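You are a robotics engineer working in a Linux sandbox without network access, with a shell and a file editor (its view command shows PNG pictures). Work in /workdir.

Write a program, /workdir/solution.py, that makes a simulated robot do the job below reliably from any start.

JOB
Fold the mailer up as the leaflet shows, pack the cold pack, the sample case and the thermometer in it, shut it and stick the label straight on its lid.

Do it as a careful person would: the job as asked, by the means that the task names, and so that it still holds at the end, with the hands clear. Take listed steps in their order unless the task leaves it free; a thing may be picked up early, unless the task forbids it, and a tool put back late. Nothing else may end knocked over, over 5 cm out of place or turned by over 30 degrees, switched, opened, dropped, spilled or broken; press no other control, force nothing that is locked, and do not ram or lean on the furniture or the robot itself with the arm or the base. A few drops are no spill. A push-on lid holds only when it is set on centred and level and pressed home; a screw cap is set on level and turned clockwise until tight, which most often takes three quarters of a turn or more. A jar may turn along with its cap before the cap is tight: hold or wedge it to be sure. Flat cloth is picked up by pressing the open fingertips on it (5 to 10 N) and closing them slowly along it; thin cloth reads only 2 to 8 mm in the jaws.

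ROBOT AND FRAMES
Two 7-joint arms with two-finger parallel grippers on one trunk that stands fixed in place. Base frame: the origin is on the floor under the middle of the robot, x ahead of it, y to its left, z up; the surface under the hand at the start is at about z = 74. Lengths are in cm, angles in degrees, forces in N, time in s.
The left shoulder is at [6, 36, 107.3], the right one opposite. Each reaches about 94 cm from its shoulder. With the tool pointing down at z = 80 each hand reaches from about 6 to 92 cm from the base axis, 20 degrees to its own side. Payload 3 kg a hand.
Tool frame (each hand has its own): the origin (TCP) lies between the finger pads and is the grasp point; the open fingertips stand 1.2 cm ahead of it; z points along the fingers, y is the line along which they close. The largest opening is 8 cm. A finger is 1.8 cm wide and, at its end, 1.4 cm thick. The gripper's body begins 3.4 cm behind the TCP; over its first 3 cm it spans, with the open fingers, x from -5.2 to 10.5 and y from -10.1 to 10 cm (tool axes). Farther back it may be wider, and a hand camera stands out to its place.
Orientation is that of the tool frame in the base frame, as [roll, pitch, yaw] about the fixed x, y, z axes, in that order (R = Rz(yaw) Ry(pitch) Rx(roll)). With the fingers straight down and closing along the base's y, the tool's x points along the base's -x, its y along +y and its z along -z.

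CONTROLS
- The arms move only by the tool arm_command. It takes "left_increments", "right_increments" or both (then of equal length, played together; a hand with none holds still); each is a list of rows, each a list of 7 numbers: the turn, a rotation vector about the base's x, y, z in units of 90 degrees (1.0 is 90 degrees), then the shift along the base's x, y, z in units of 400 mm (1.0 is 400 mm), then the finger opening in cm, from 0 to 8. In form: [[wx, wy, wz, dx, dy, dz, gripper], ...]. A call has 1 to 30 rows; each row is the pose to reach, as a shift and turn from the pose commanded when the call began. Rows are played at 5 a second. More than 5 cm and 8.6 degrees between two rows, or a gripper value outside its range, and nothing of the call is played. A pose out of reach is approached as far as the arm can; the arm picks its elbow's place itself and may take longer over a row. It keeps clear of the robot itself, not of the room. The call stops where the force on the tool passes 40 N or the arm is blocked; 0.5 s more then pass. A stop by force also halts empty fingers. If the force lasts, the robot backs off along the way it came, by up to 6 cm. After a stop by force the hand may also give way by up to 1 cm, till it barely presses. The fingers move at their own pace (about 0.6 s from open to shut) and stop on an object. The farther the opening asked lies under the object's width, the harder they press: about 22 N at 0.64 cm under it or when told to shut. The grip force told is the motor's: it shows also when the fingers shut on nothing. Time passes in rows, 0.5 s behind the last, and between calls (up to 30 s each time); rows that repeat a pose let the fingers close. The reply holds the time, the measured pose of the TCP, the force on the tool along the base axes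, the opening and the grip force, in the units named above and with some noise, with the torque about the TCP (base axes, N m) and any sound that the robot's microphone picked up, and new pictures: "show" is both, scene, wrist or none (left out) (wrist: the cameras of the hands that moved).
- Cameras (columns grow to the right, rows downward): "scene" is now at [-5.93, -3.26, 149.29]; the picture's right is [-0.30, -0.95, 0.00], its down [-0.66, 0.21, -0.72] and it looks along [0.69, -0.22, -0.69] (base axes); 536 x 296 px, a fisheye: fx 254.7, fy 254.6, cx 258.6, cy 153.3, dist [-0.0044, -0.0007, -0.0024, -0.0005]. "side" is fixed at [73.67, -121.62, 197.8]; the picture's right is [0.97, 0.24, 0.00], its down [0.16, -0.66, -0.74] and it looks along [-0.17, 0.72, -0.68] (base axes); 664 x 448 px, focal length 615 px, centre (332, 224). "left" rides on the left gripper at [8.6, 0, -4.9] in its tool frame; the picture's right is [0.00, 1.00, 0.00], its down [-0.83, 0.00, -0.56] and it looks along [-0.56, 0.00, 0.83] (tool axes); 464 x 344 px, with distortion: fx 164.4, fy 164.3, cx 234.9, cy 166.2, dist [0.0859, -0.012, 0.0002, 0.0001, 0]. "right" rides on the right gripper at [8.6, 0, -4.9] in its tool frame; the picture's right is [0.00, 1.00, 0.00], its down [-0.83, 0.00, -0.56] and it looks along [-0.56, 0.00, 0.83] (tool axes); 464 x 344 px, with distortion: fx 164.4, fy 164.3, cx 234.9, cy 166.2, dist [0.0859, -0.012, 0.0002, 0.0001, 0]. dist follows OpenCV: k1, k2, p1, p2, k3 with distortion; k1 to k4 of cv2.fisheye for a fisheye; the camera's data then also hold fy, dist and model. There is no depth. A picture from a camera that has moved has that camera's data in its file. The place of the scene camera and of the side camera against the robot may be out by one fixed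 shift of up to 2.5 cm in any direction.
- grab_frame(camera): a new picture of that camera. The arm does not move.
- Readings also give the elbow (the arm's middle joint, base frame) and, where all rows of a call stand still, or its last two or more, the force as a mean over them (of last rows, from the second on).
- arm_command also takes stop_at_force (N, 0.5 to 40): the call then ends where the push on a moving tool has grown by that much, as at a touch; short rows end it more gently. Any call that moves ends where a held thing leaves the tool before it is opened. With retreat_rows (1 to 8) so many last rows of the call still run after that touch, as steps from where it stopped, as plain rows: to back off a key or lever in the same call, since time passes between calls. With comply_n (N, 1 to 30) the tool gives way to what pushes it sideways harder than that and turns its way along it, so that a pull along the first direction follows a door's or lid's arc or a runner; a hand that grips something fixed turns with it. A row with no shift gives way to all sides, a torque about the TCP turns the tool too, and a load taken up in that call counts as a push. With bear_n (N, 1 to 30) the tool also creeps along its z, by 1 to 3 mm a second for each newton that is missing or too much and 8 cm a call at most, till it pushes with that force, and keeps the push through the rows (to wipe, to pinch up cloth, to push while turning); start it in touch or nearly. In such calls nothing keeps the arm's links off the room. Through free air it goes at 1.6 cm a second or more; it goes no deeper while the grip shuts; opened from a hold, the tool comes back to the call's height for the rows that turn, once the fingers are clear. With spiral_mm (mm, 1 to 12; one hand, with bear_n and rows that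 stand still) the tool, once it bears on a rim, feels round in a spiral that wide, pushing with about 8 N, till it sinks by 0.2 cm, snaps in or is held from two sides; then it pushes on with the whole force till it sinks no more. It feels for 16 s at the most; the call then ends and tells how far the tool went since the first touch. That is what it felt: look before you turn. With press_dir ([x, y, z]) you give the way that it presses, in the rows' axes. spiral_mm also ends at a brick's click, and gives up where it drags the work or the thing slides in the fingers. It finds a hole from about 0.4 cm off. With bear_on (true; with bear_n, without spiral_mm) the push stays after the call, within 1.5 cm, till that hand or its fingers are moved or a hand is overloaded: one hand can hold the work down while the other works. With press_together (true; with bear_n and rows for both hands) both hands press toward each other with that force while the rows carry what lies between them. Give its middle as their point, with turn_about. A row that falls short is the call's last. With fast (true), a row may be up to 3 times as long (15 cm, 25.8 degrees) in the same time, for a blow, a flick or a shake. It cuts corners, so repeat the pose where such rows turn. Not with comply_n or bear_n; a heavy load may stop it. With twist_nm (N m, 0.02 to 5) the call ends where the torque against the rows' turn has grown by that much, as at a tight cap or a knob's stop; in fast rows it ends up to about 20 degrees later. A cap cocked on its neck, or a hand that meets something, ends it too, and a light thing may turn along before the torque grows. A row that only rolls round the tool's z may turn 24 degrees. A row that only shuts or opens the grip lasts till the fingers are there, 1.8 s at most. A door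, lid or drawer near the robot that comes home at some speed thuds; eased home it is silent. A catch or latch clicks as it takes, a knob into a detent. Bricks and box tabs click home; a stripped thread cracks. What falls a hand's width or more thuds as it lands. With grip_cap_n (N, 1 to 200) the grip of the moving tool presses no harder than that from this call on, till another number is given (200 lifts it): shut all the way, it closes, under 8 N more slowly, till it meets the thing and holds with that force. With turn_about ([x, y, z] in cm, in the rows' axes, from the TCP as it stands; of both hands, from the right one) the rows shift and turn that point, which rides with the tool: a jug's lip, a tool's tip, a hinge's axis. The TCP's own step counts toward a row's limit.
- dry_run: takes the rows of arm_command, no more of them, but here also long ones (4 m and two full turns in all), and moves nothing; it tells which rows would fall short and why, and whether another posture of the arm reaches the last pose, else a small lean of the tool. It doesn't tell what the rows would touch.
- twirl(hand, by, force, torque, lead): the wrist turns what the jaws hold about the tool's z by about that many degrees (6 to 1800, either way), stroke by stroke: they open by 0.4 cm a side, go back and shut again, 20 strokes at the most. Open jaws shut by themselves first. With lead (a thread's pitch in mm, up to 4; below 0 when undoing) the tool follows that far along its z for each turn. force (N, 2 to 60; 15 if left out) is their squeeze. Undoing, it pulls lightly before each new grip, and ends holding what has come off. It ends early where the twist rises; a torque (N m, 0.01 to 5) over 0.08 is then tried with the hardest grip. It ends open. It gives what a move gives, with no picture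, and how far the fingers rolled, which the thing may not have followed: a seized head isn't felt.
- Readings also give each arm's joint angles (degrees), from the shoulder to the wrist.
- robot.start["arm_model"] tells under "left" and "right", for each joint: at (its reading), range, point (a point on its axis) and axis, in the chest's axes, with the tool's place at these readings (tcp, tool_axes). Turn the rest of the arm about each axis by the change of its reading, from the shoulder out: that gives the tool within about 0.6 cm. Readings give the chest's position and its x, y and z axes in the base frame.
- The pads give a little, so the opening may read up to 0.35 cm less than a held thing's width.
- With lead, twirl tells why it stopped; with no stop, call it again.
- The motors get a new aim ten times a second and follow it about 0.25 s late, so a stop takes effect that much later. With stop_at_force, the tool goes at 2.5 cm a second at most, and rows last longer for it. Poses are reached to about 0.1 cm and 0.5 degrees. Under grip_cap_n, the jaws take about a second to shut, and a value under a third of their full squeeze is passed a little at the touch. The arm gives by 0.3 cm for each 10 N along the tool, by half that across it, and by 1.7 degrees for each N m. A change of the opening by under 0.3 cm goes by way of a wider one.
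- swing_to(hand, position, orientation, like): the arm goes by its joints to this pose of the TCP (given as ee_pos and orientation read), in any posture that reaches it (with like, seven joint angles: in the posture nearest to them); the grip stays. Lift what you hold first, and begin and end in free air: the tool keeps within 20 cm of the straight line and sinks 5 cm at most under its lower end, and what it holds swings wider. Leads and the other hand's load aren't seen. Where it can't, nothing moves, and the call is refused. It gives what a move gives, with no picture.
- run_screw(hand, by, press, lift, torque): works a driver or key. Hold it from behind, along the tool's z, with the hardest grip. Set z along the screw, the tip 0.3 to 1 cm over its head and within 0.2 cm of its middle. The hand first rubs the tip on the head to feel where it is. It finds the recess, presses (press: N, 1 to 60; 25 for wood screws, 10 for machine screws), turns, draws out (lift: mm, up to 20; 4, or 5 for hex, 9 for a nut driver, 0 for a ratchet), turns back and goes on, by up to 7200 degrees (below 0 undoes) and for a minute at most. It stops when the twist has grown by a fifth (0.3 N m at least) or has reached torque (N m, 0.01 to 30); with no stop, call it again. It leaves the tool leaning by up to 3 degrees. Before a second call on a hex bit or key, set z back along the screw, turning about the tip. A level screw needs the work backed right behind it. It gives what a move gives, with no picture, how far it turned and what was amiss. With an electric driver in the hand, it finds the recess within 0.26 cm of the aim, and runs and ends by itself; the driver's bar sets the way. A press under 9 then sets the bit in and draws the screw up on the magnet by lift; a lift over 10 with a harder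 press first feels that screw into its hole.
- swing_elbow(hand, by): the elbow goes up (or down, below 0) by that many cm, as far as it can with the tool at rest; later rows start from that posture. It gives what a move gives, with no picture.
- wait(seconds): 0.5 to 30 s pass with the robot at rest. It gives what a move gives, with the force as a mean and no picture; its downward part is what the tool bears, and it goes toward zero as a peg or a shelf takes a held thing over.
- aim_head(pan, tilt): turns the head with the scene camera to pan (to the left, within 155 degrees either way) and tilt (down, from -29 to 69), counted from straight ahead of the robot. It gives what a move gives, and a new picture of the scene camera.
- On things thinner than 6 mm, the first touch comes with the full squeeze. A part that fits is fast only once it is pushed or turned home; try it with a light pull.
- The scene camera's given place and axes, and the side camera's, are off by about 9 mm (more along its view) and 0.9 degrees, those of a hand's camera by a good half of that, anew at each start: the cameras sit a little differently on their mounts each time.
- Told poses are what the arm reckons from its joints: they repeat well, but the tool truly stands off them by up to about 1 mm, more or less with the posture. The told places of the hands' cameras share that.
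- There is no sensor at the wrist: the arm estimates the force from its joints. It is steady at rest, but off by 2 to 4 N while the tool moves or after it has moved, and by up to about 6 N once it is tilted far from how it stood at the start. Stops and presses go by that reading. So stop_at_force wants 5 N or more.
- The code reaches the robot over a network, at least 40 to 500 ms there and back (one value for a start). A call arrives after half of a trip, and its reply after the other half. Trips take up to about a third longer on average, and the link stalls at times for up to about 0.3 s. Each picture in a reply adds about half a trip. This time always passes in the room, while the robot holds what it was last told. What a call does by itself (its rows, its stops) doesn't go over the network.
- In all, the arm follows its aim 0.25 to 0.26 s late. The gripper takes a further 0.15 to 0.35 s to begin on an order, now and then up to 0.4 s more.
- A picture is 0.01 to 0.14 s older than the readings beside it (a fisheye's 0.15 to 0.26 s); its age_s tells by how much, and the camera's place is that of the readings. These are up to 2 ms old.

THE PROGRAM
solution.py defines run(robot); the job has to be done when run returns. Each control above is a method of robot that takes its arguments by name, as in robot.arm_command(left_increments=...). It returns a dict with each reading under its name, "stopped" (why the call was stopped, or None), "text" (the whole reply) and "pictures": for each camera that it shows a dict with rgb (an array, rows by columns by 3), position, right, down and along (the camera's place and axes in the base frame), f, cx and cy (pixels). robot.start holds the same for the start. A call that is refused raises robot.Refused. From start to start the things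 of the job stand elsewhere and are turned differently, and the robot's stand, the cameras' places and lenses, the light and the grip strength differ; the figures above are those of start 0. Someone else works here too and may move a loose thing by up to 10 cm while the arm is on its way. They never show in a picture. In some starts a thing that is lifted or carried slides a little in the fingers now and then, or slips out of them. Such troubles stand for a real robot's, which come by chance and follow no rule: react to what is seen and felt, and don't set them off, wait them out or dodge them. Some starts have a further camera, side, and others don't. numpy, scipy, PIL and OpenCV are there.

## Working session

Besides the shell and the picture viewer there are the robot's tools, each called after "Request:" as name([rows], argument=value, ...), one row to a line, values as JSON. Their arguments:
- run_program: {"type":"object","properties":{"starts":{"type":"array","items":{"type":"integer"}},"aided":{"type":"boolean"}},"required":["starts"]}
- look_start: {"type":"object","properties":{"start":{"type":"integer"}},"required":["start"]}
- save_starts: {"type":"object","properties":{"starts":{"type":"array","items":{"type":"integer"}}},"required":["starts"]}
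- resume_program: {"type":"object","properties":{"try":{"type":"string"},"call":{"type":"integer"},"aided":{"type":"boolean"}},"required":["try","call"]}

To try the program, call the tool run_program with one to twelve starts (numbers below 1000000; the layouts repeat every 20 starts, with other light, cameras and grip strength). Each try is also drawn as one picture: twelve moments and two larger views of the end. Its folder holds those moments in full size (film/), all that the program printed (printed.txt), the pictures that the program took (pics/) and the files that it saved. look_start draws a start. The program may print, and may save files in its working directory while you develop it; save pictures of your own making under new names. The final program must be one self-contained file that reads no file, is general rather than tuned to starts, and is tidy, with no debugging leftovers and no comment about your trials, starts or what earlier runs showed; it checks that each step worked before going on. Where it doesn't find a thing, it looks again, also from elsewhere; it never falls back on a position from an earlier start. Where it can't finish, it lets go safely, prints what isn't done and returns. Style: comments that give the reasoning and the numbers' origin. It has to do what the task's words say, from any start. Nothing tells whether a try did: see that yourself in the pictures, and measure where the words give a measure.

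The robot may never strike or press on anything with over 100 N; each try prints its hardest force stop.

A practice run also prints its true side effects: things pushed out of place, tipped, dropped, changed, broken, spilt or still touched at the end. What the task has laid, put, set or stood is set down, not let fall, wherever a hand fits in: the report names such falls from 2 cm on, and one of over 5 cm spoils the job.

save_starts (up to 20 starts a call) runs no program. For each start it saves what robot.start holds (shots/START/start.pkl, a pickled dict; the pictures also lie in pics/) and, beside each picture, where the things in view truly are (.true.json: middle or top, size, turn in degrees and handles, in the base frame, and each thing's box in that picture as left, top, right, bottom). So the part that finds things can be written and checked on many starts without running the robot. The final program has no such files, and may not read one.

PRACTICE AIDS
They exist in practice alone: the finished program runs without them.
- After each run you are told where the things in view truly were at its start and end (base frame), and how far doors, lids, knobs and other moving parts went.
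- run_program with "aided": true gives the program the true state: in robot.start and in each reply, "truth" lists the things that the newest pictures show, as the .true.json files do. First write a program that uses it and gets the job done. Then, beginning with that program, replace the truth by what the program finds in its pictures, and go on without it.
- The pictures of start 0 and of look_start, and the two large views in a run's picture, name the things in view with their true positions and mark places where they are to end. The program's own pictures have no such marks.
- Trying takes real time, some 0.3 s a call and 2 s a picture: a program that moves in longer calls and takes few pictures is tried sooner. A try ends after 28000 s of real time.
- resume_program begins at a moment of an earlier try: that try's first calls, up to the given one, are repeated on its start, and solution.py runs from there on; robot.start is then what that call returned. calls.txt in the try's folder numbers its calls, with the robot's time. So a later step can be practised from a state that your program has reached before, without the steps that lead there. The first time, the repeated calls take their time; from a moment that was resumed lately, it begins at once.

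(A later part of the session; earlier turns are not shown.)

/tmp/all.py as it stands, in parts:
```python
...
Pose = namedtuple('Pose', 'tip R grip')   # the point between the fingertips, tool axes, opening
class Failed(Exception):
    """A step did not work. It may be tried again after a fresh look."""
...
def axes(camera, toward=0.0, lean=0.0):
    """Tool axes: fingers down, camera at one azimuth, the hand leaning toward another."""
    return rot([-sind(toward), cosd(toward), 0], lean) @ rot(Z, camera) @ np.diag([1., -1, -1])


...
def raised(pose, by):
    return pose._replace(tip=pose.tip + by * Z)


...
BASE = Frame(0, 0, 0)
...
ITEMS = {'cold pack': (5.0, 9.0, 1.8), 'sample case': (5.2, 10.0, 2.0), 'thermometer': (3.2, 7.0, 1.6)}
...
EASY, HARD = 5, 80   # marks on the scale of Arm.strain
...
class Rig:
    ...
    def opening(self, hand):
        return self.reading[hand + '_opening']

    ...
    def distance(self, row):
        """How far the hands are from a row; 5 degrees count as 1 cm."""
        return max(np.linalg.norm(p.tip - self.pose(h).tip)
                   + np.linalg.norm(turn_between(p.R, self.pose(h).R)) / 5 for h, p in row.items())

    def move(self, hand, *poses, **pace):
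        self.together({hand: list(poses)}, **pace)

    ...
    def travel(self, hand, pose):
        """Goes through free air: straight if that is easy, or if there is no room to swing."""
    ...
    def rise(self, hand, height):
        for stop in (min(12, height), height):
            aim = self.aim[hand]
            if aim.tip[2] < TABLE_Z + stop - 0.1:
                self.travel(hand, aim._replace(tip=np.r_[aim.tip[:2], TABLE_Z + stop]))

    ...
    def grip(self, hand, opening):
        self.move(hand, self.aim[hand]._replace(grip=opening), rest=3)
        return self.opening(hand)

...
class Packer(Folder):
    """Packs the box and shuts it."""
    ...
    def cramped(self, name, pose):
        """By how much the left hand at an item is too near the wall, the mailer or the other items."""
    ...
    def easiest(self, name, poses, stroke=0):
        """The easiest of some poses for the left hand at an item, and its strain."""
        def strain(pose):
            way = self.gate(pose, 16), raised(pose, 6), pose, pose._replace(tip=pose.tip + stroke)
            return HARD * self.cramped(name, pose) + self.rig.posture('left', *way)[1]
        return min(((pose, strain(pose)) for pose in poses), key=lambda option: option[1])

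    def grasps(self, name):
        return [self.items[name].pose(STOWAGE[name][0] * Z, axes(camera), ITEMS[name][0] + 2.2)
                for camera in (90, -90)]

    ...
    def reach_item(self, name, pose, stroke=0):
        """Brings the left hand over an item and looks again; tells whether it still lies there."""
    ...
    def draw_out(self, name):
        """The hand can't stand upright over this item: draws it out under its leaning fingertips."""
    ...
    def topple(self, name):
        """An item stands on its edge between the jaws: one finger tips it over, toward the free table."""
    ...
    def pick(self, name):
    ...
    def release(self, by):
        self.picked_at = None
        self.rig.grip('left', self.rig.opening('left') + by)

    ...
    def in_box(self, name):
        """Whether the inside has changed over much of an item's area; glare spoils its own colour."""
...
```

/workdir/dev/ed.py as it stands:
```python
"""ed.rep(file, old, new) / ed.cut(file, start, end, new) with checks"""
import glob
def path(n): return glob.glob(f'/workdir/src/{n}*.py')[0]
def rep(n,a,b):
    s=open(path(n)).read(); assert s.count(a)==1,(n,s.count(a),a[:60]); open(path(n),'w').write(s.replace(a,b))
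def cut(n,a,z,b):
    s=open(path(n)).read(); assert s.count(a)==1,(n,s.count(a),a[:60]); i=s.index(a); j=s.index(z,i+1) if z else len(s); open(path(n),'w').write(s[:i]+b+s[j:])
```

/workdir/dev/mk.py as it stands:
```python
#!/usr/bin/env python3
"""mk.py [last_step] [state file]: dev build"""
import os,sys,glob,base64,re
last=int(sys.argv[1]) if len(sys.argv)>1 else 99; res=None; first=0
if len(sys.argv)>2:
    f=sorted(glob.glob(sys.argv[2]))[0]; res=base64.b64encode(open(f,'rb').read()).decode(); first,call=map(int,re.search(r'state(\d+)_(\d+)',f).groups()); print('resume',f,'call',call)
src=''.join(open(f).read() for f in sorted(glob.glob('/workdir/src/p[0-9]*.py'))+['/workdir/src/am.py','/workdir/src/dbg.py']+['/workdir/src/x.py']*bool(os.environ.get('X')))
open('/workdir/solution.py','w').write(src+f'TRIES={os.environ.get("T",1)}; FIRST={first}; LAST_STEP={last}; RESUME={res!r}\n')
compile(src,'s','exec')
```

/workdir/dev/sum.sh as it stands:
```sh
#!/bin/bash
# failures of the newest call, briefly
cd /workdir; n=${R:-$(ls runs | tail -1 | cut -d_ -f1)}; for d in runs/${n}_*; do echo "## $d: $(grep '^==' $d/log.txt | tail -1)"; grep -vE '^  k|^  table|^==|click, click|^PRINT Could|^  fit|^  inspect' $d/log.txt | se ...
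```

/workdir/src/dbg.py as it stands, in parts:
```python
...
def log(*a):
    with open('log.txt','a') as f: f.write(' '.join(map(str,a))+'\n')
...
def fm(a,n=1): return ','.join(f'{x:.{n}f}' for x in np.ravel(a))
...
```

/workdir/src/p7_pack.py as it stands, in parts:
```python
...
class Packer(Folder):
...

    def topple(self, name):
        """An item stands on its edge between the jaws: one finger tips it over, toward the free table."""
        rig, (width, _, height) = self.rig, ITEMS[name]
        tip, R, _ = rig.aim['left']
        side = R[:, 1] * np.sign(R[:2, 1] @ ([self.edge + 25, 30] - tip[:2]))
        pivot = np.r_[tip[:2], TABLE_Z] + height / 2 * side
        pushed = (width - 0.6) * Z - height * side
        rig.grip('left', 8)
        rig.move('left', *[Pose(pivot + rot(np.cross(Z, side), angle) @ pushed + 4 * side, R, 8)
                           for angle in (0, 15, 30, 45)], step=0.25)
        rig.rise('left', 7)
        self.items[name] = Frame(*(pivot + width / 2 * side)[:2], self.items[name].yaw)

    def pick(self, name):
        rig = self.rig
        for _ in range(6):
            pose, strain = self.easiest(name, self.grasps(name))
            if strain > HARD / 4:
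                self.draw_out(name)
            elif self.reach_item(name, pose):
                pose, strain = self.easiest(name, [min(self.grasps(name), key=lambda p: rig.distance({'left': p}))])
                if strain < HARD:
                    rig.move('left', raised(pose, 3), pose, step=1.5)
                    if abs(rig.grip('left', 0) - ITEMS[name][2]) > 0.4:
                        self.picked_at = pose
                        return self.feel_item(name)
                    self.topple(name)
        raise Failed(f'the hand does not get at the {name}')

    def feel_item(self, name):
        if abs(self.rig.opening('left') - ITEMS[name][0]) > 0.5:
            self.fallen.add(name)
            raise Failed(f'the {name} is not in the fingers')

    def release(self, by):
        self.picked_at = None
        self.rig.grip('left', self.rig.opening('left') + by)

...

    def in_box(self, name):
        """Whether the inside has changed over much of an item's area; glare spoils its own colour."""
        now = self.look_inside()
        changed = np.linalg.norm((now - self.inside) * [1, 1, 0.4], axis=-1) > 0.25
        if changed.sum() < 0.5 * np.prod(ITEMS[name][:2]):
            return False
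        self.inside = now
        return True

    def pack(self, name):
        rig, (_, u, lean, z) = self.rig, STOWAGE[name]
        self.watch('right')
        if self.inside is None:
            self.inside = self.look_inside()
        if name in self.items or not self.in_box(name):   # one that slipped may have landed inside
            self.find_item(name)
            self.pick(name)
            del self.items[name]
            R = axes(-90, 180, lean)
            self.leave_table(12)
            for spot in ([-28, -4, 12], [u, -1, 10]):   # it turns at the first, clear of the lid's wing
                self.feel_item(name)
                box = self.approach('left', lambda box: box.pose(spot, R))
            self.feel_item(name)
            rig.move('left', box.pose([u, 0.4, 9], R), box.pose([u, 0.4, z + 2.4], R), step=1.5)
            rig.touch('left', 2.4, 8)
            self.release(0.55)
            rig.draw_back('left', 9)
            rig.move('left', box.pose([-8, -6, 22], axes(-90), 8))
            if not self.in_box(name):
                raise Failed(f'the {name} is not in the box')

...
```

View /workdir/pics/m.png

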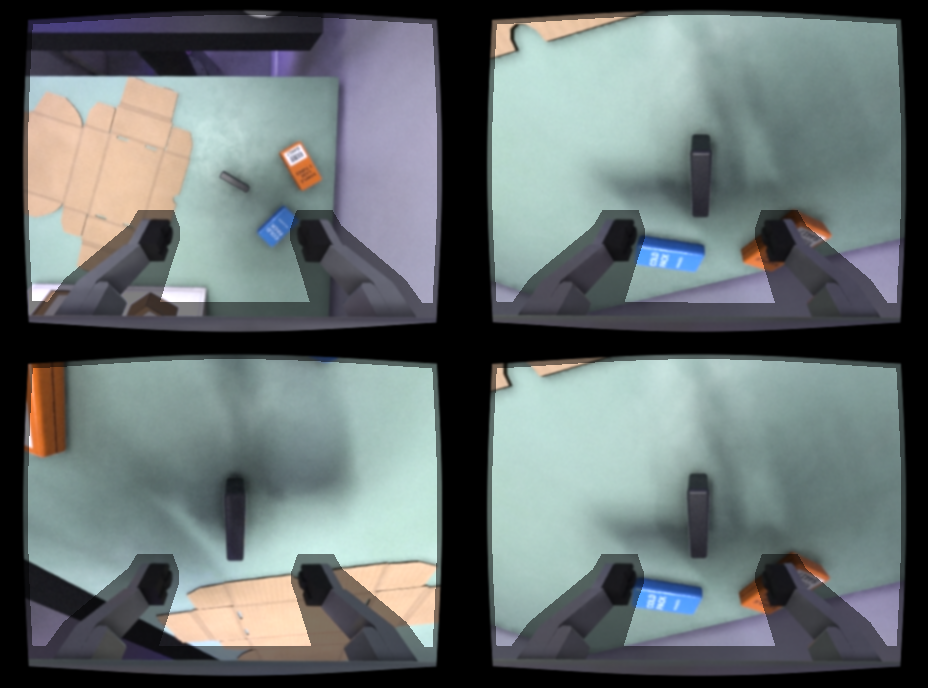

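```bash
cd /workdir/dev; cat > e.py <<'E'
from ed import *
cut('p7',"    def topple(","    def release",'''    def pick(self, name):
        rig = self.rig
        for _ in range(6):
            pose, strain = self.easiest(name, self.grasps(name))
            if strain > HARD / 4:
                self.draw_out(name)
            elif self.reach_item(name, pose):
                pose, strain = self.easiest(name, [min(self.grasps(name), key=lambda p: rig.distance({'left': p}))])
                if strain < HARD:
                    rig.move('left', raised(pose, 3), pose, step=1.5)
                    rig.grip('left', 0)
                    self.picked_at = pose
                    return self.feel_item(name)
        raise Failed(f'the hand does not get at the {name}')

    def feel_item(self, name):
        """The item's width in the fingers. One that has fallen on its edge fits under the lid that way too."""
        width = self.rig.opening('left')
        if min(abs(width - size) for size in ITEMS[name][::2]) > 0.5:
            self.fallen.add(name)
            raise Failed(f'the {name} is not in the fingers')
        return width

''')
rep('p7',"    def in_box(self, name):","    def in_box(self, name, width):")
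rep('p7',"0.5 * np.prod(ITEMS[name][:2])","0.5 * width * ITEMS[name][1]")
rep('p7',"not self.in_box(name):   # one","not self.in_box(name, ITEMS[name][0]):   # one")
rep('p7',"""            self.feel_item(name)
            rig.move('left', box.pose([u, 0.4, 9], R)""","""            width = self.feel_item(name)
            rig.move('left', box.pose([u, 0.4, 9], R)""")
rep('p7',"if not self.in_box(name):","if not self.in_box(name, width):")
E
python3 e.py; cd ..; cat > src/x.py <<'E'
# experiment: drop each item on the way (once), at different moments
_feel=Packer.feel_item; DROPS={}
def feel(s,name):
    w=_feel(s,name); rig=s.rig
    if s.locked and DROPS.get(name,0)<1+2*(name=='thermometer') and abs(w-ITEMS[name][0])<.5 and rig.aim['left'].tip[2]>80:
        DROPS[name]=DROPS.get(name,0)+1; rng=np.random.default_rng(COUNT[1]); log('== drop',name)
        if name=='thermometer':
            cam=60; p=BASE.pose([max(49,s.edge+14),30,12],axes(cam+180)); rig.travel('left',p); rig.move('left',raised(p,-11.4)); s.release(2); rig.rise('left',8)
            q=Pose(p.tip,axes(cam+90),8); rig.travel('left',q); rig.move('left',raised(q,-11.5),step=1.5); rig.grip('left',0); rig.rise('left',12)
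            R=axes(cam+90,cam-90,76); rig.travel('left',Pose(p.tip,R,0)); rig.move('left',Pose(p.tip-8.6*Z,R,0),step=1); rig.grip('left',7.6); rig.rise('left',16); rig.grip('left',0)
        else:
            rig.travel('left',s.box.pose([-rng.uniform(13.5,19),rng.uniform(-5,-1),11],axes(-90+rng.uniform(-10,10)))); rig.grip('left',8); rig.grip('left',0)
        return _feel(s,name)
    log('  width',w); return w
Packer.feel_item=feel
_ea=Packer.easiest
def ea(s,n,poses,*a):
    r=_ea(s,n,poses,*a); log('  easiest',[p is r[0] for p in poses].index(True),'of',len(poses),round(r[1]),'cramped',fm([s.cramped(n,p) for p in poses])); return r
Packer.easiest=ea
E
X=1 T=5 dev/mk.py
```

```text
(no output)
```

Request:
run_program(starts=[73,76,77,78], aided=true)

```text
start 73: the program ran to its end; ended at 1297 s after 767 calls; force stops 1, the hardest at 40 N; side effects: none; picture: runs/090_start73/film.png
truly, at the start (base frame, cm): mailer middle [43.9, 5.8, 74.1], turned -85.0 degrees; cold pack middle [42.1, 35.6, 74.9], turned 172.0 degrees; mailer inside top [44.3, 5.8, 74.3], turned -85.0 degrees; sample case middle [30.3, 25.2, 75.0], turned 161.0 degrees; thermometer middle [52.5, 39.3, 74.8], turned -133.0 degrees; label middle [47.6, -39.2, 81.5], turned -97.0 degrees; mailer left inner wall middle [42.0, 26.1, 74.1], turned to 0.0 degrees (shut 90.0, open 0.0); mailer left back ear middle [52.1, 19.5, 74.1], turned to 0.0 degrees (shut 90.0, open 0.0); mailer left wall top middle [42.4, 22.7, 74.1], turned to 0.0 degrees (shut 90.0, open 0.0); mailer leaflet middle [84.6, 0.0, 87.3], turned -90.0 degrees; mailer left lid wing middle [61.8, 19.0, 74.1], turned to 0.0 degrees (shut 90.0, open 0.0); mailer left outer wall middle [42.7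, 19.3, 74.1], turned to 0.0 degrees (shut 90.0, open 0.0); mailer right lid wing middle [63.9, -4.0, 74.1], turned to 0.0 degrees (shut 90.0, open 0.0); mailer right back ear middle [54.4, -6.1, 74.1], turned to 0.0 degrees (shut 90.0, open 0.0); mailer lid middle [62.8, 7.5, 74.1], turned to -0.0 degrees (shut 90.0, open 0.0); mailer tuck flap middle [71.7, 8.3, 74.1], turned to -0.0 degrees (shut 90.0, open 0.0)
truly, at the end (base frame, cm): mailer middle [48.1, -3.2, 74.1], turned -89.0 degrees; cold pack middle [48.5, -8.1, 75.2], turned -89.0 degrees; mailer inside top [48.5, -3.2, 74.3], turned -89.0 degrees; sample case middle [48.6, 1.3, 75.3], turned -89.0 degrees; label middle [47.9, -4.7, 80.4], turned -88.0 degrees; label feeder middle [51.1, -39.6, 77.7], turned -97.0 degrees; mailer right wall top middle [48.3, -13.2, 80.5], turned to 88.8 degrees (shut 90.0, open 0.0); mailer right outer wall middle [48.3, -13.6, 77.3], turned to 89.5 degrees (shut 90.0, open 0.0); mailer right front ear middle [44.4, -13.3, 77.4], turned to 89.5 degrees (shut 90.0, open 0.0); mailer right lid wing middle [48.5, -12.4, 77.9], turned to 91.1 degrees (shut 90.0, open 0.0); mailer right inner wall middle [48.3, -12.9, 77.4], turned to 90.6 degrees (shut 90.0, open 0.0); mailer left wall top middle [47.8, 6.8, 80.5], turned to 83.6 degrees (shut 90.0, open 0.0); mailer left outer wall middle [47.8, 7.1, 77.3], turned to 89.6 degrees (shut 90.0, open 0.0); mailer left front ear middle [44.0, 6.7, 77.4], turned to 89.5 degrees (shut 90.0, open 0.0); mailer left inner wall middle [47.9, 6.4, 77.4], turned to 95.7 degrees (shut 90.0, open 0.0); mailer lid middle [48.4, -3.2, 80.2], turned to 93.5 degrees (shut 90.0, open 0.0)
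truly, parts that move: mailer left inner wall turns from 90 (shut) to 0 (open) degrees: 0 at the start, 0 to 113.2 on the way, 95.7 at the end; mailer left back ear turns from 90 (shut) to 0 (open) degrees: 0 at the start, 0 to 169.5 on the way, 89.6 at the end; mailer left wall top turns from 90 (shut) to 0 (open) degrees: 0 at the start, -0.1 to 98.2 on the way, 83.6 at the end; mailer left lid wing turns from 90 (shut) to 0 (open) degrees: 0 at the start, 0 to 166.6 on the way, 90.4 at the end; mailer left outer wall turns from 90 (shut) to 0 (open) degrees: 0 at the start, -0.5 to 93.5 on the way, 89.6 at the end; mailer right lid wing turns from 90 (shut) to 0 (open) degrees: 0 at the start, 0 to 166.2 on the way, 91.1 at the end; mailer right back ear turns from 90 (shut) to 0 (open) degrees: 0 at the start, 0 to 162.9 on the way, 89.5 at the end; mailer lid turns from 90 (shut) to 0 (open) degrees: -0 at the start, -2 to 93.5 on the way, 93.5 at the end

start 76: the program crashed; ended at 811 s after 438 calls; force stops 0; side effects: none; picture: runs/090_start76/film.png
truly, at the start (base frame, cm): mailer middle [37.5, -0.7, 74.1], turned -99.0 degrees; cold pack middle [47.3, 38.6, 74.9], turned 95.0 degrees; mailer inside top [37.9, -0.7, 74.3], turned -99.0 degrees; sample case middle [30.0, 33.9, 75.0], turned 149.0 degrees; thermometer middle [27.8, 22.0, 74.8], turned 90.0 degrees; label middle [32.4, -32.3, 81.5], turned -129.0 degrees; mailer leaflet middle [79.7, -0.3, 87.3], turned -91.0 degrees; mailer left inner wall middle [40.7, 19.5, 74.1], turned to 0.0 degrees (shut 90.0, open 0.0); mailer left wall top middle [40.2, 16.1, 74.1], turned to 0.0 degrees (shut 90.0, open 0.0); mailer tuck flap middle [65.2, -5.0, 74.1], turned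 to -0.0 degrees (shut 90.0, open 0.0); mailer right lid wing middle [54.6, -15.0, 74.1], turned to 0.0 degrees (shut 90.0, open 0.0); mailer lid middle [56.3, -3.6, 74.1], turned to -0.0 degrees (shut 90.0, open 0.0); mailer left back ear middle [48.8, 10.6, 74.1], turned to 0.0 degrees (shut 90.0, open 0.0); mailer left outer wall middle [39.6, 12.7, 74.1], turned to 0.0 degrees (shut 90.0, open 0.0); mailer right back ear middle [44.9, -14.8, 74.1], turned to 0.0 degrees (shut 90.0, open 0.0); mailer left lid wing middle [58.2, 7.8, 74.1], turned to 0.0 degrees (shut 90.0, open 0.0)
truly, at the end (base frame, cm): mailer middle [47.9, -3.0, 74.1], turned -90.0 degrees; cold pack middle [48.3, -7.6, 75.2], turned -90.0 degrees; mailer inside top [48.3, -3.0, 74.3], turned -90.0 degrees; sample case middle [30.0, 33.9, 75.0], turned 149.0 degrees; thermometer middle [41.0, 32.0, 74.8], turned 91.0 degrees; label middle [32.4, -32.3, 81.5], turned -129.0 degrees; mailer right lid wing middle [55.3, -14.5, 86.8], turned to 0.0 degrees (shut 90.0, open 0.0); mailer right wall top middle [48.0, -13.0, 80.5], turned to 88.5 degrees (shut 90.0, open 0.0); mailer tuck flap middle [55.9, -2.9, 95.7], turned to 0.0 degrees (shut 90.0, open 0.0); mailer right front ear middle [44.3, -13.0, 77.3], turned to 89.5 degrees (shut 90.0, open 0.0); mailer right outer wall middle [48.0, -13.3, 77.3], turned to 89.5 degrees (shut 90.0, open 0.0); mailer right inner wall middle [48.0, -12.6, 77.4], turned to 90.9 degrees (shut 90.0, open 0.0); mailer right back ear middle [51.7, -13.0, 77.4], turned to 89.5 degrees (shut 90.0, open 0.0); mailer lid middle [55.2, -2.9, 86.7], turned to 0.1 degrees (shut 90.0, open 0.0); label feeder middle [35.1, -34.6, 77.7], turned -129.0 degrees; mailer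 left lid wing middle [55.2, 8.6, 86.8], turned to 0.1 degrees (shut 90.0, open 0.0)
truly, parts that move: mailer left inner wall turns from 90 (shut) to 0 (open) degrees: 0 at the start, 0 to 110.5 on the way, 93.5 at the end; mailer left wall top turns from 90 (shut) to 0 (open) degrees: 0 at the start, 0 to 97.8 on the way, 85.8 at the end; mailer tuck flap turns from 90 (shut) to 0 (open) degrees: -0 at the start, -0 to 0.1 on the way, 0 at the end; mailer right lid wing turns from 90 (shut) to 0 (open) degrees: 0 at the start, 0 to 0.1 on the way, 0 at the end; mailer lid turns from 90 (shut) to 0 (open) degrees: -0 at the start, -0.1 to 1.9 on the way, 0.1 at the end; mailer left back ear turns from 90 (shut) to 0 (open) degrees: 0 at the start, 0 to 168.8 on the way, 89.5 at the end; mailer left outer wall turns from 90 (shut) to 0 (open) degrees: 0 at the start, -0.5 to 93.4 on the way, 89.5 at the end; mailer right back ear turns from 90 (shut) to 0 (open) degrees: 0 at the start, 0 to 163.3 on the way, 89.5 at the end
Traceback (most recent call last):
  File "solution.py", line 1956, in run
    step(*args)
    ~~~~^^^^^^^
  File "solution.py", line 2078, in f
    try: step(*a)
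         ~~~~^^^^
  File "solution.py", line 1722, in pack
    self.pick(name)
    ~~~~~~~~~^^^^^^
  File "solution.py", line 1638, in pick
    pose, strain = self.easiest(name, self.grasps(name))
                   ~~~~~~~~~~~~^^^^^^^^^^^^^^^^^^^^^^^^^
  File "solution.py", line 2112, in ea
    r=_ea(s,n,poses,*a); log('  easiest',[p is r[0] for p in poses].index(True),'of',len(poses),round(r[1]),'cramped',fm([s.cramped(n,p) for p in poses])); return r
                                                                                                ~~~~~^^^^^^
OverflowError: cannot convert float infinity to integer

start 77: the program ran to its end; ended at 1596 s after 779 calls; force stops 0; side effects: none; picture: runs/090_start77/film.png
truly, at the start (base frame, cm): mailer middle [47.5, -1.2, 74.1], turned -70.0 degrees; cold pack middle [67.7, 24.8, 74.9], turned 178.0 degrees; mailer inside top [47.8, -1.1, 74.3], turned -70.0 degrees; sample case middle [53.7, 24.8, 75.0], turned 3.0 degrees; thermometer middle [58.0, 44.5, 74.8], turned -56.0 degrees; label middle [53.7, -39.0, 81.5], turned -79.0 degrees; mailer right outer wall middle [52.0, -14.0, 74.1], turned to 0.0 degrees (shut 90.0, open 0.0); mailer right wall top middle [53.1, -17.2, 74.1], turned to 0.0 degrees (shut 90.0, open 0.0); mailer right back ear middle [60.6, -10.2, 74.1], turned to 0.0 degrees (shut 90.0, open 0.0); mailer right inner wall middle [54.3, -20.5, 74.1], turned to 0.0 degrees (shut 90.0, open 0.0); mailer right front ear middle [42.9, -16.5, 74.1], turned to -0.0 degrees (shut 90.0, open 0.0); mailer back wall middle [56.5, 2.0, 74.1], turned to -0.0 degrees (shut 90.0, open 0.0); mailer right lid wing middle [69.3, -5.7, 74.1], turned to 0.0 degrees (shut 90.0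, open 0.0); mailer front wall middle [38.5, -4.4, 74.1], turned to 0.0 degrees (shut 90.0, open 0.0); mailer lid middle [65.3, 5.1, 74.1], turned to -0.0 degrees (shut 90.0, open 0.0); label feeder middle [57.2, -38.3, 77.7], turned -79.0 degrees
truly, at the end (base frame, cm): mailer middle [47.7, -3.1, 74.1], turned -90.0 degrees; cold pack middle [47.8, -7.8, 75.2], turned 91.0 degrees; mailer inside top [48.1, -3.1, 74.3], turned -90.0 degrees; sample case middle [47.9, 1.9, 75.3], turned -90.0 degrees; label middle [47.4, -4.6, 80.4], turned -89.0 degrees; label feeder middle [57.2, -38.3, 77.7], turned -79.0 degrees; mailer right wall top middle [47.8, -13.1, 80.5], turned to 87.4 degrees (shut 90.0, open 0.0); mailer right outer wall middle [47.8, -13.4, 77.3], turned to 89.5 degrees (shut 90.0, open 0.0); mailer right front ear middle [44.0, -13.1, 77.4], turned to 89.5 degrees (shut 90.0, open 0.0); mailer right lid wing middle [48.1, -12.3, 77.9], turned to 90.0 degrees (shut 90.0, open 0.0); mailer right inner wall middle [47.8, -12.7, 77.4], turned to 91.9 degrees (shut 90.0, open 0.0); mailer left wall top middle [47.7, 6.9, 80.5], turned to 85.0 degrees (shut 90.0, open 0.0); mailer left outer wall middle [47.7, 7.3, 77.3], turned to 89.6 degrees (shut 90.0, open 0.0); mailer left front ear middle [43.8, 6.9, 77.4], turned to 89.5 degrees (shut 90.0, open 0.0); mailer left lid wing middle [48.0, 6.1, 77.9], turned to 90.1 degrees (shut 90.0, open 0.0); mailer left inner wall middle [47.7, 6.6, 77.4], turned to 94.4 degrees (shut 90.0, open 0.0)
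truly, parts that move: mailer right outer wall turns from 90 (shut) to 0 (open) degrees: 0 at the start, -0.6 to 90.4 on the way, 89.5 at the end; mailer right wall top turns from 90 (shut) to 0 (open) degrees: 0 at the start, -0.1 to 98.1 on the way, 87.4 at the end; mailer right back ear turns from 90 (shut) to 0 (open) degrees: 0 at the start, 0 to 163.6 on the way, 89.5 at the end; mailer right inner wall turns from 90 (shut) to 0 (open) degrees: 0 at the start, -0.1 to 115 on the way, 91.9 at the end; mailer right front ear turns from 90 (shut) to 0 (open) degrees: -0 at the start, -0 to 171.5 on the way, 89.5 at the end; mailer back wall turns from 90 (shut) to 0 (open) degrees: -0 at the start, -0 to 135.9 on the way, 88.1 at the end; mailer right lid wing turns from 90 (shut) to 0 (open) degrees: 0 at the start, 0 to 165.2 on the way, 90 at the end; mailer front wall turns from 90 (shut) to 0 (open) degrees: 0 at the start, -19.8 to 122.2 on the way, 84.4 at the end

start 78: the program ran to its end; ended at 1825 s after 877 calls; force stops 0; side effects: none; picture: runs/090_start78/film.png
truly, at the start (base frame, cm): mailer middle [39.9, 3.3, 74.1], turned -88.0 degrees; cold pack middle [38.3, 47.2, 74.9], turned 113.0 degrees; mailer inside top [40.3, 3.3, 74.3], turned -88.0 degrees; sample case middle [56.4, 30.2, 75.0], turned 134.0 degrees; thermometer middle [36.6, 33.5, 74.8], turned 62.0 degrees; label middle [60.3, -27.2, 81.5], turned -114.0 degrees; mailer left inner wall middle [39.0, 23.7, 74.1], turned to 0.0 degrees (shut 90.0, open 0.0); mailer left wall top middle [39.2, 20.3, 74.1], turned to 0.0 degrees (shut 90.0, open 0.0); mailer right lid wing middle [59.4, -7.4, 74.1], turned to 0.0 degrees (shut 90.0, open 0.0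); mailer left back ear middle [48.8, 16.6, 74.1], turned to 0.0 degrees (shut 90.0, open 0.0); label feeder middle [63.5, -28.6, 77.7], turned -114.0 degrees; mailer leaflet middle [83.6, -1.7, 87.3], turned -92.0 degrees; mailer left outer wall middle [39.3, 16.8, 74.1], turned to 0.0 degrees (shut 90.0, open 0.0); mailer right back ear middle [49.8, -9.1, 74.1], turned to 0.0 degrees (shut 90.0, open 0.0); mailer left lid wing middle [58.5, 15.6, 74.1], turned to 0.0 degrees (shut 90.0, open 0.0); mailer lid middle [58.8, 4.1, 74.1], turned to 0.0 degrees (shut 90.0, open 0.0)
truly, at the end (base frame, cm): mailer middle [47.6, -2.8, 74.1], turned -89.0 degrees; cold pack middle [47.9, -7.5, 75.2], turned 91.0 degrees; thermometer middle [48.1, -2.8, 75.1], turned 91.0 degrees; label middle [47.4, -4.4, 80.4], turned -88.0 degrees; mailer right wall top middle [47.9, -12.8, 80.5], turned to 86.5 degrees (shut 90.0, open 0.0); label feeder middle [63.5, -28.6, 77.7], turned -114.0 degrees; mailer right outer wall middle [47.9, -13.1, 77.3], turned to 89.5 degrees (shut 90.0, open 0.0); mailer right front ear middle [44.0, -12.9, 77.4], turned to 89.6 degrees (shut 90.0, open 0.0); mailer right lid wing middle [48.2, -12.0, 77.9], turned to 89.5 degrees (shut 90.0, open 0.0); mailer right inner wall middle [47.9, -12.4, 77.4], turned to 92.9 degrees (shut 90.0, open 0.0); mailer left wall top middle [47.4, 7.2, 80.5], turned to 85.9 degrees (shut 90.0, open 0.0); mailer left outer wall middle [47.4, 7.6, 77.3], turned to 89.5 degrees (shut 90.0, open 0.0); mailer left front ear middle [43.5, 7.1, 77.4], turned to 89.5 degrees (shut 90.0, open 0.0); mailer left lid wing middle [47.7, 6.4, 77.9], turned to 89.4 degrees (shut 90.0, open 0.0); mailer left inner wall middle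 [47.4, 6.8, 77.4], turned to 93.4 degrees (shut 90.0, open 0.0); mailer left back ear middle [51.0, 7.3, 77.3], turned to 89.5 degrees (shut 90.0, open 0.0)
truly, parts that move: mailer left inner wall turns from 90 (shut) to 0 (open) degrees: 0 at the start, 0 to 110.5 on the way, 93.4 at the end; mailer left wall top turns from 90 (shut) to 0 (open) degrees: 0 at the start, 0 to 99.2 on the way, 85.9 at the end; mailer right lid wing turns from 90 (shut) to 0 (open) degrees: 0 at the start, 0 to 167.1 on the way, 89.5 at the end; mailer left back ear turns from 90 (shut) to 0 (open) degrees: 0 at the start, 0 to 170.9 on the way, 89.5 at the end; mailer left outer wall turns from 90 (shut) to 0 (open) degrees: 0 at the start, 0 to 93.7 on the way, 89.5 at the end; mailer right back ear turns from 90 (shut) to 0 (open) degrees: 0 at the start, 0 to 163.2 on the way, 89.5 at the end; mailer left lid wing turns from 90 (shut) to 0 (open) degrees: 0 at the start, 0 to 167.7 on the way, 89.4 at the end; mailer lid turns from 90 (shut) to 0 (open) degrees: 0 at the start, -2.4 to 94 on the way, 94 at the end
```

```bash
cd /workdir; H=40 W=170 dev/sum.sh | grep -v width
```

```text
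## runs/090_start73: == 20 take the hands away call 763 t=1291
   TEXT 56 lift_front_wall:1337 stopped in row 17 (left hand): the force on the tool passed its limit at 40 N 
  easiest 1 of 2 0 cramped 0.0,0.0
  easiest 0 of 1 0 cramped 0.0
   TEXT 384 pack:1727 heard: thud
FAIL Failed('the cold pack is not in the fingers') pack:1727 feel:2107 feel_item:1655
  truth BW=86 FW=87 LBE=90 LFE=90 LIW=95 LOW=90 LWT=84 RBE=90 RFE=90 RIW=89 ROW=90 RWT=90 [48.0, -2.9, 74.1] -90.0
  easiest 0 of 2 180 cramped 2.3,2.3
  easiest 4 of 6 8 cramped 3.3,3.2,4.5,1.6,0.0,1.7
  easiest 1 of 2 0 cramped 0.0,0.0
  easiest 0 of 1 0 cramped 0.0
  easiest 0 of 2 74 cramped 0.0,0.0
  easiest 3 of 6 0 cramped 0.0,0.0,0.0,0.0,0.0,0.0
  easiest 1 of 2 0 cramped 0.0,0.0
  easiest 0 of 1 0 cramped 0.0
   TEXT 460 pack:1727 heard: thud
FAIL Failed('the sample case is not in the fingers') pack:1727 feel:2107 feel_item:1655
  truth BW=86 FW=87 LBE=90 LFE=90 LIW=95 LOW=90 LWT=84 RBE=90 RFE=90 RIW=89 ROW=90 RWT=90 [48.0, -3.0, 74.1] -90.0
  easiest 0 of 2 184 cramped 2.3,2.3
  easiest 5 of 6 9 cramped 1.8,1.8,2.1,1.7,0.0,0.0
  easiest 0 of 2 0 cramped 0.0,0.0
  easiest 0 of 1 0 cramped 0.0
   TEXT 504 pack:1728 approach:1192 stopped in row 6 (left hand): the held thing left the tool
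FAIL Failed('the sample case is not in the fingers') pack:1729 feel:2098 feel_item:1655
  truth BW=86 FW=87 LBE=90 LFE=90 LIW=95 LOW=90 LWT=84 RBE=90 RFE=90 RIW=89 ROW=90 RWT=90 [48.0, -3.0, 74.1] -90.0
  easiest 1 of 2 180 cramped 2.2,2.2
  easiest 4 of 6 11 cramped 2.4,2.8,3.8,1.4,0.0,1.8
  easiest 1 of 2 0 cramped 0.0,0.0
  easiest 0 of 1 0 cramped 0.0
## runs/090_start76: == 12 pack the sample case call 431 t=806
  easiest 1 of 2 94 cramped 0.0,0.0
  easiest 3 of 6 0 cramped 0.0,0.0,0.0,0.0,0.0,0.0
  easiest 0 of 2 0 cramped 0.0,0.0
  easiest 0 of 1 0 cramped 0.0
  easiest 0 of 2 0 cramped 0.0,0.0
  easiest 0 of 1 0 cramped 0.0
   TEXT 380 pack:1727 heard: thud
FAIL Failed('the cold pack is not in the fingers') pack:1727 feel:2107 feel_item:1655
  truth BW=86 FW=87 LBE=90 LFE=90 LIW=94 LOW=90 LWT=86 RBE=90 RFE=90 RIW=91 ROW=90 RWT=88 [47.9, -2.9, 74.1] -90.0
  easiest 1 of 2 188 cramped 2.3,2.3
  easiest 5 of 6 9 cramped 2.0,2.3,1.7,1.5,0.0,0.0
  easiest 0 of 2 0 cramped 0.0,0.0
  easiest 0 of 1 0 cramped 0.0
FAIL OverflowError('cannot convert float infinity to integer') pack:1722 pick:1638 ea:2112
  truth BW=86 FW=87 LBE=90 LFE=90 LIW=94 LOW=90 LWT=86 RBE=90 RFE=90 RIW=91 ROW=90 RWT=88 [47.9, -3.0, 74.1] -90.0
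## runs/090_start77: == 20 take the hands away call 775 t=1589
  easiest 1 of 2 0 cramped 0.0,0.0
  easiest 0 of 1 0 cramped 0.0
   TEXT 319 lock_side:1535 roll_flap:1437 stopped in row 1 (right hand): the held thing left the tool
  easiest 0 of 2 0 cramped 0.0,0.0
  easiest 0 of 1 0 cramped 0.0
   TEXT 367 pack:1727 heard: thud
FAIL Failed('the cold pack is not in the fingers') pack:1727 feel:2107 feel_item:1655
  truth BW=86 FW=87 LBE=90 LFE=90 LIW=93 LOW=90 LWT=86 RBE=90 RFE=90 RIW=91 ROW=90 RWT=89 [47.9, -3.2, 74.1] -90.0
  easiest 1 of 2 153 cramped 1.9,1.9
  easiest 4 of 6 8 cramped 2.5,3.3,3.5,1.7,0.0,0.0
  easiest 0 of 2 0 cramped 0.0,0.0
  easiest 0 of 1 0 cramped 0.0
  easiest 0 of 2 0 cramped 0.0,0.0
  easiest 0 of 1 0 cramped 0.0
   TEXT 431 pack:1727 heard: thud
FAIL Failed('the sample case is not in the fingers') pack:1727 feel:2107 feel_item:1655
  truth BW=86 FW=87 LBE=90 LFE=90 LIW=93 LOW=90 LWT=86 RBE=90 RFE=90 RIW=91 ROW=90 RWT=89 [47.9, -3.2, 74.1] -90.0
  easiest 0 of 2 184 cramped 2.3,2.3
  easiest 4 of 6 9 cramped 2.0,2.3,2.6,1.2,0.0,0.6
  easiest 0 of 2 0 cramped 0.0,0.0
  easiest 0 of 1 0 cramped 0.0
  easiest 0 of 2 227 cramped 2.8,3.9
  easiest 2 of 6 1 cramped 0.0,0.0,0.0,1.9,2.4,6.5
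  easiest 1 of 2 0 cramped 0.0,0.0
  easiest 0 of 1 0 cramped 0.0
FAIL Failed('the thermometer is not in the fingers') pack:1727 feel:2107 feel_item:1655
  truth BW=86 FW=87 LBE=90 LFE=90 LIW=93 LOW=90 LWT=86 RBE=90 RFE=90 RIW=91 ROW=90 RWT=89 [47.9, -3.0, 74.1] -90.0
## runs/090_start78: == 20 take the hands away call 873 t=1818
  easiest 1 of 2 0 cramped 0.0,0.0
  easiest 0 of 1 0 cramped 0.0
  easiest 1 of 2 475 cramped 6.5,5.8
  easiest 2 of 6 14 cramped 3.3,0.6,0.0,6.0,6.5,10.6
  easiest 1 of 2 0 cramped 0.0,0.0
  easiest 0 of 1 0 cramped 0.0
   TEXT 449 pack:1727 heard: thud
FAIL Failed('the cold pack is not in the fingers') pack:1727 feel:2107 feel_item:1655
  truth BW=86 FW=87 LBE=90 LFE=90 LIW=92 LOW=90 LWT=87 RBE=90 RFE=90 RIW=90 ROW=90 RWT=89 [47.9, -3.0, 74.1] -90.0
  easiest 0 of 2 153 cramped 1.9,1.9
  easiest 4 of 6 8 cramped 3.3,3.9,3.9,1.3,0.0,0.0
  easiest 1 of 2 0 cramped 0.0,0.0
  easiest 0 of 1 0 cramped 0.0
  easiest 0 of 2 0 cramped 0.0,0.0
  easiest 0 of 1 0 cramped 0.0
   TEXT 512 pack:1727 heard: thud
FAIL Failed('the sample case is not in the fingers') pack:1727 feel:2107 feel_item:1655
  truth BW=86 FW=87 LBE=90 LFE=90 LIW=92 LOW=90 LWT=87 RBE=90 RFE=90 RIW=90 ROW=90 RWT=89 [47.9, -3.0, 74.1] -90.0
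  easiest 0 of 2 183 cramped 2.3,2.3
  easiest 4 of 6 8 cramped 2.0,2.6,3.2,1.7,0.0,0.6
  easiest 1 of 2 0 cramped 0.0,0.0
  easiest 0 of 1 0 cramped 0.0
  easiest 1 of 2 41 cramped 0.0,0.0
  easiest 3 of 6 0 cramped 0.0,0.0,0.0,0.0,0.0,0.0
  easiest 0 of 2 0 cramped 0.0,0.0
  easiest 0 of 2 24 cramped 0.0,0.0
  easiest 3 of 6 0 cramped 0.0,0.0,0.0,0.0,0.0,0.0
  easiest 0 of 2 0 cramped 0.0,0.0
04:27:58
```

```bash
cd /workdir; for s in 73 77 78; do echo "## $s"; sed -n '/== 13/,/== 14/p' runs/090_start$s/log.txt | grep -vE '^  k|truth|easiest' | cut -c1-130; done; grep -E "^(49[0-9]|50[0-6]) " runs/090_start73/trace.txt | cut -c1-110; ls runs/090_start73/ | grep -v '^k'| head -50 | tr '\n' ' '
```

```text
## 73
== 13 pack the thermometer call 557 t=935
  width 3.1
== drop thermometer
FAIL Failed('the thermometer is not in the fingers') pack:1727 feel:2107 feel_item:1655
PRINT Could not pack the thermometer: the thermometer is not in the fingers.
== 13 pack the thermometer call 592 t=988
  width 1.54
  width 1.54
  width 1.54
  width 1.54
== 14 fold the right wing call 619 t=1029
## 77
== 13 pack the thermometer call 483 t=995
  width 3.1
== drop thermometer
FAIL Failed('the thermometer is not in the fingers') pack:1727 feel:2107 feel_item:1655
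PRINT Could not pack the thermometer: the thermometer is not in the fingers.
== 13 pack the thermometer call 529 t=1081
  width 3.1
== drop thermometer
FAIL Failed('the thermometer is not in the fingers') pack:1727 feel:2107 feel_item:1655
PRINT Could not pack the thermometer: the thermometer is not in the fingers.
== 13 pack the thermometer call 569 t=1155
  width 3.1
== drop thermometer
FAIL Failed('the thermometer is not in the fingers') pack:1727 feel:2107 feel_item:1655
PRINT Could not pack the thermometer: the thermometer is not in the fingers.
== 13 pack the thermometer call 607 t=1229
  width 3.1
  width 3.1
  width 3.1
  width 3.1
== 14 fold the right wing call 634 t=1280
## 78
== 13 pack the thermometer call 564 t=1171
  width 3.15
== drop thermometer
FAIL Failed('the thermometer is not in the fingers') pack:1727 feel:2107 feel_item:1655
PRINT Could not pack the thermometer: the thermometer is not in the fingers.
== 13 pack the thermometer call 626 t=1300
  width 3.15
== drop thermometer
FAIL Failed('the thermometer is not in the fingers') pack:1727 feel:2107 feel_item:1655
PRINT Could not pack the thermometer: the thermometer is not in the fingers.
== 13 pack the thermometer call 665 t=1376
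  width 3.13
== drop thermometer
FAIL Failed('the thermometer is not in the fingers') pack:1727 feel:2107 feel_item:1655
PRINT Could not pack the thermometer: the thermometer is not in the fingers.
== 13 pack the thermometer call 704 t=1454
  width 3.13
  width 3.13
  width 3.13
  width 3.13
== 14 fold the right wing call 731 t=1506
490 pick:1640 draw_out:1632 l:41.91,26.95,82.04 f0,-4,0 o0.0 q-11,156,71,33,-146 r:45.21,-22.18,99.13 f0,-2,-1
491 reach_item:1605 leave_table:1616 l:43.13,27.03,91.03 f1,-2,1 o0.0 q-12,158,48,39,-124 r:45.20,-22.19,99.13
492 pick:1641 reach_item:1605 l:44.02,27.04,91.18 f2,-2,0 o0.0 q1,157,1,32,-175 r:45.20,-22.18,99.13 f1,-1,1 o
493 pick:1641 reach_item:1605 l:44.03,27.01,81.64 f2,-1,1 o7.97 q1,157,-1,15,-174 r:45.21,-22.21,99.13 f-0,1,-
495 pack:1722 pick:1644 l:43.94,26.90,75.66 f1,-1,3 o7.36 q0,155,-4,4,-172 r:45.19,-22.19,99.13 f0,-0,-1 o8.0 
496 pack:1722 pick:1645 l:43.96,26.91,75.67 f2,-0,1 o5.12 q0,155,-4,4,-172 r:45.20,-22.19,99.13 f1,0,-1 o8.0 q
497 pack:1725 leave_table:1615 l:43.96,26.93,79.14 f1,-1,0 o5.12 q2,156,-3,10,-173 r:45.23,-22.19,99.10 f-1,-2
498 pack:1725 leave_table:1616 l:44.00,26.83,87.13 f3,-2,-0 o5.12 q5,158,0,25,-175 r:45.23,-22.18,99.12 f1,-1,
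500 pack:1728 approach:1192 l:43.84,24.53,87.10 f0,-1,1 o5.12 q10,154,-20,32,36 r:45.20,-22.19,99.13 f1,-2,0 o
501 pack:1728 approach:1192 l:43.83,24.53,87.10 f1,-1,1 o5.12 q10,154,-20,32,36 r:45.20,-22.19,99.13 f1,-2,-1 
504 pack:1728 approach:1192 l:46.83,1.12,85.18 f1,-1,2 o0.0 q14,124,-19,44,56 r:45.20,-22.15,99.13 f1,-3,-1 o8
505 pack:1728 approach:1192 l:46.91,1.14,85.14 f1,-1,2 o0.0 q13,124,-19,44,56 r:45.21,-22.16,99.12 f1,-3,-1 o8
calls.txt fail385_side.png fail386_scene.png fail387_left.png fail388_right.png fail461_side.png fail462_scene.png fail463_left.png fail464_right.png fail506_side.png fail507_scene.png fail508_left.png fail509_right.png fail581_side.png fail582_scene.png fail583_left.png fail584_right.png film film.png log.txt moves.pkl pics printed.txt solution.py state10_356.pkl state11_369.pkl state11_396.pkl state12_436.pkl state12_472.pkl state12_517.pkl state13_557.pkl state13_592.pkl state14_619.pkl state15_637.pkl state16_649.pkl state17_672.pkl state18_702.pkl state19_728.pkl state1_32.pkl state20_763.pkl state2_34.pkl state3_83.pkl state4_139.pkl state5_171.pkl state6_181.pkl state7_247.pkl state8_318.pkl state9_328.pkl trace.txt 
```

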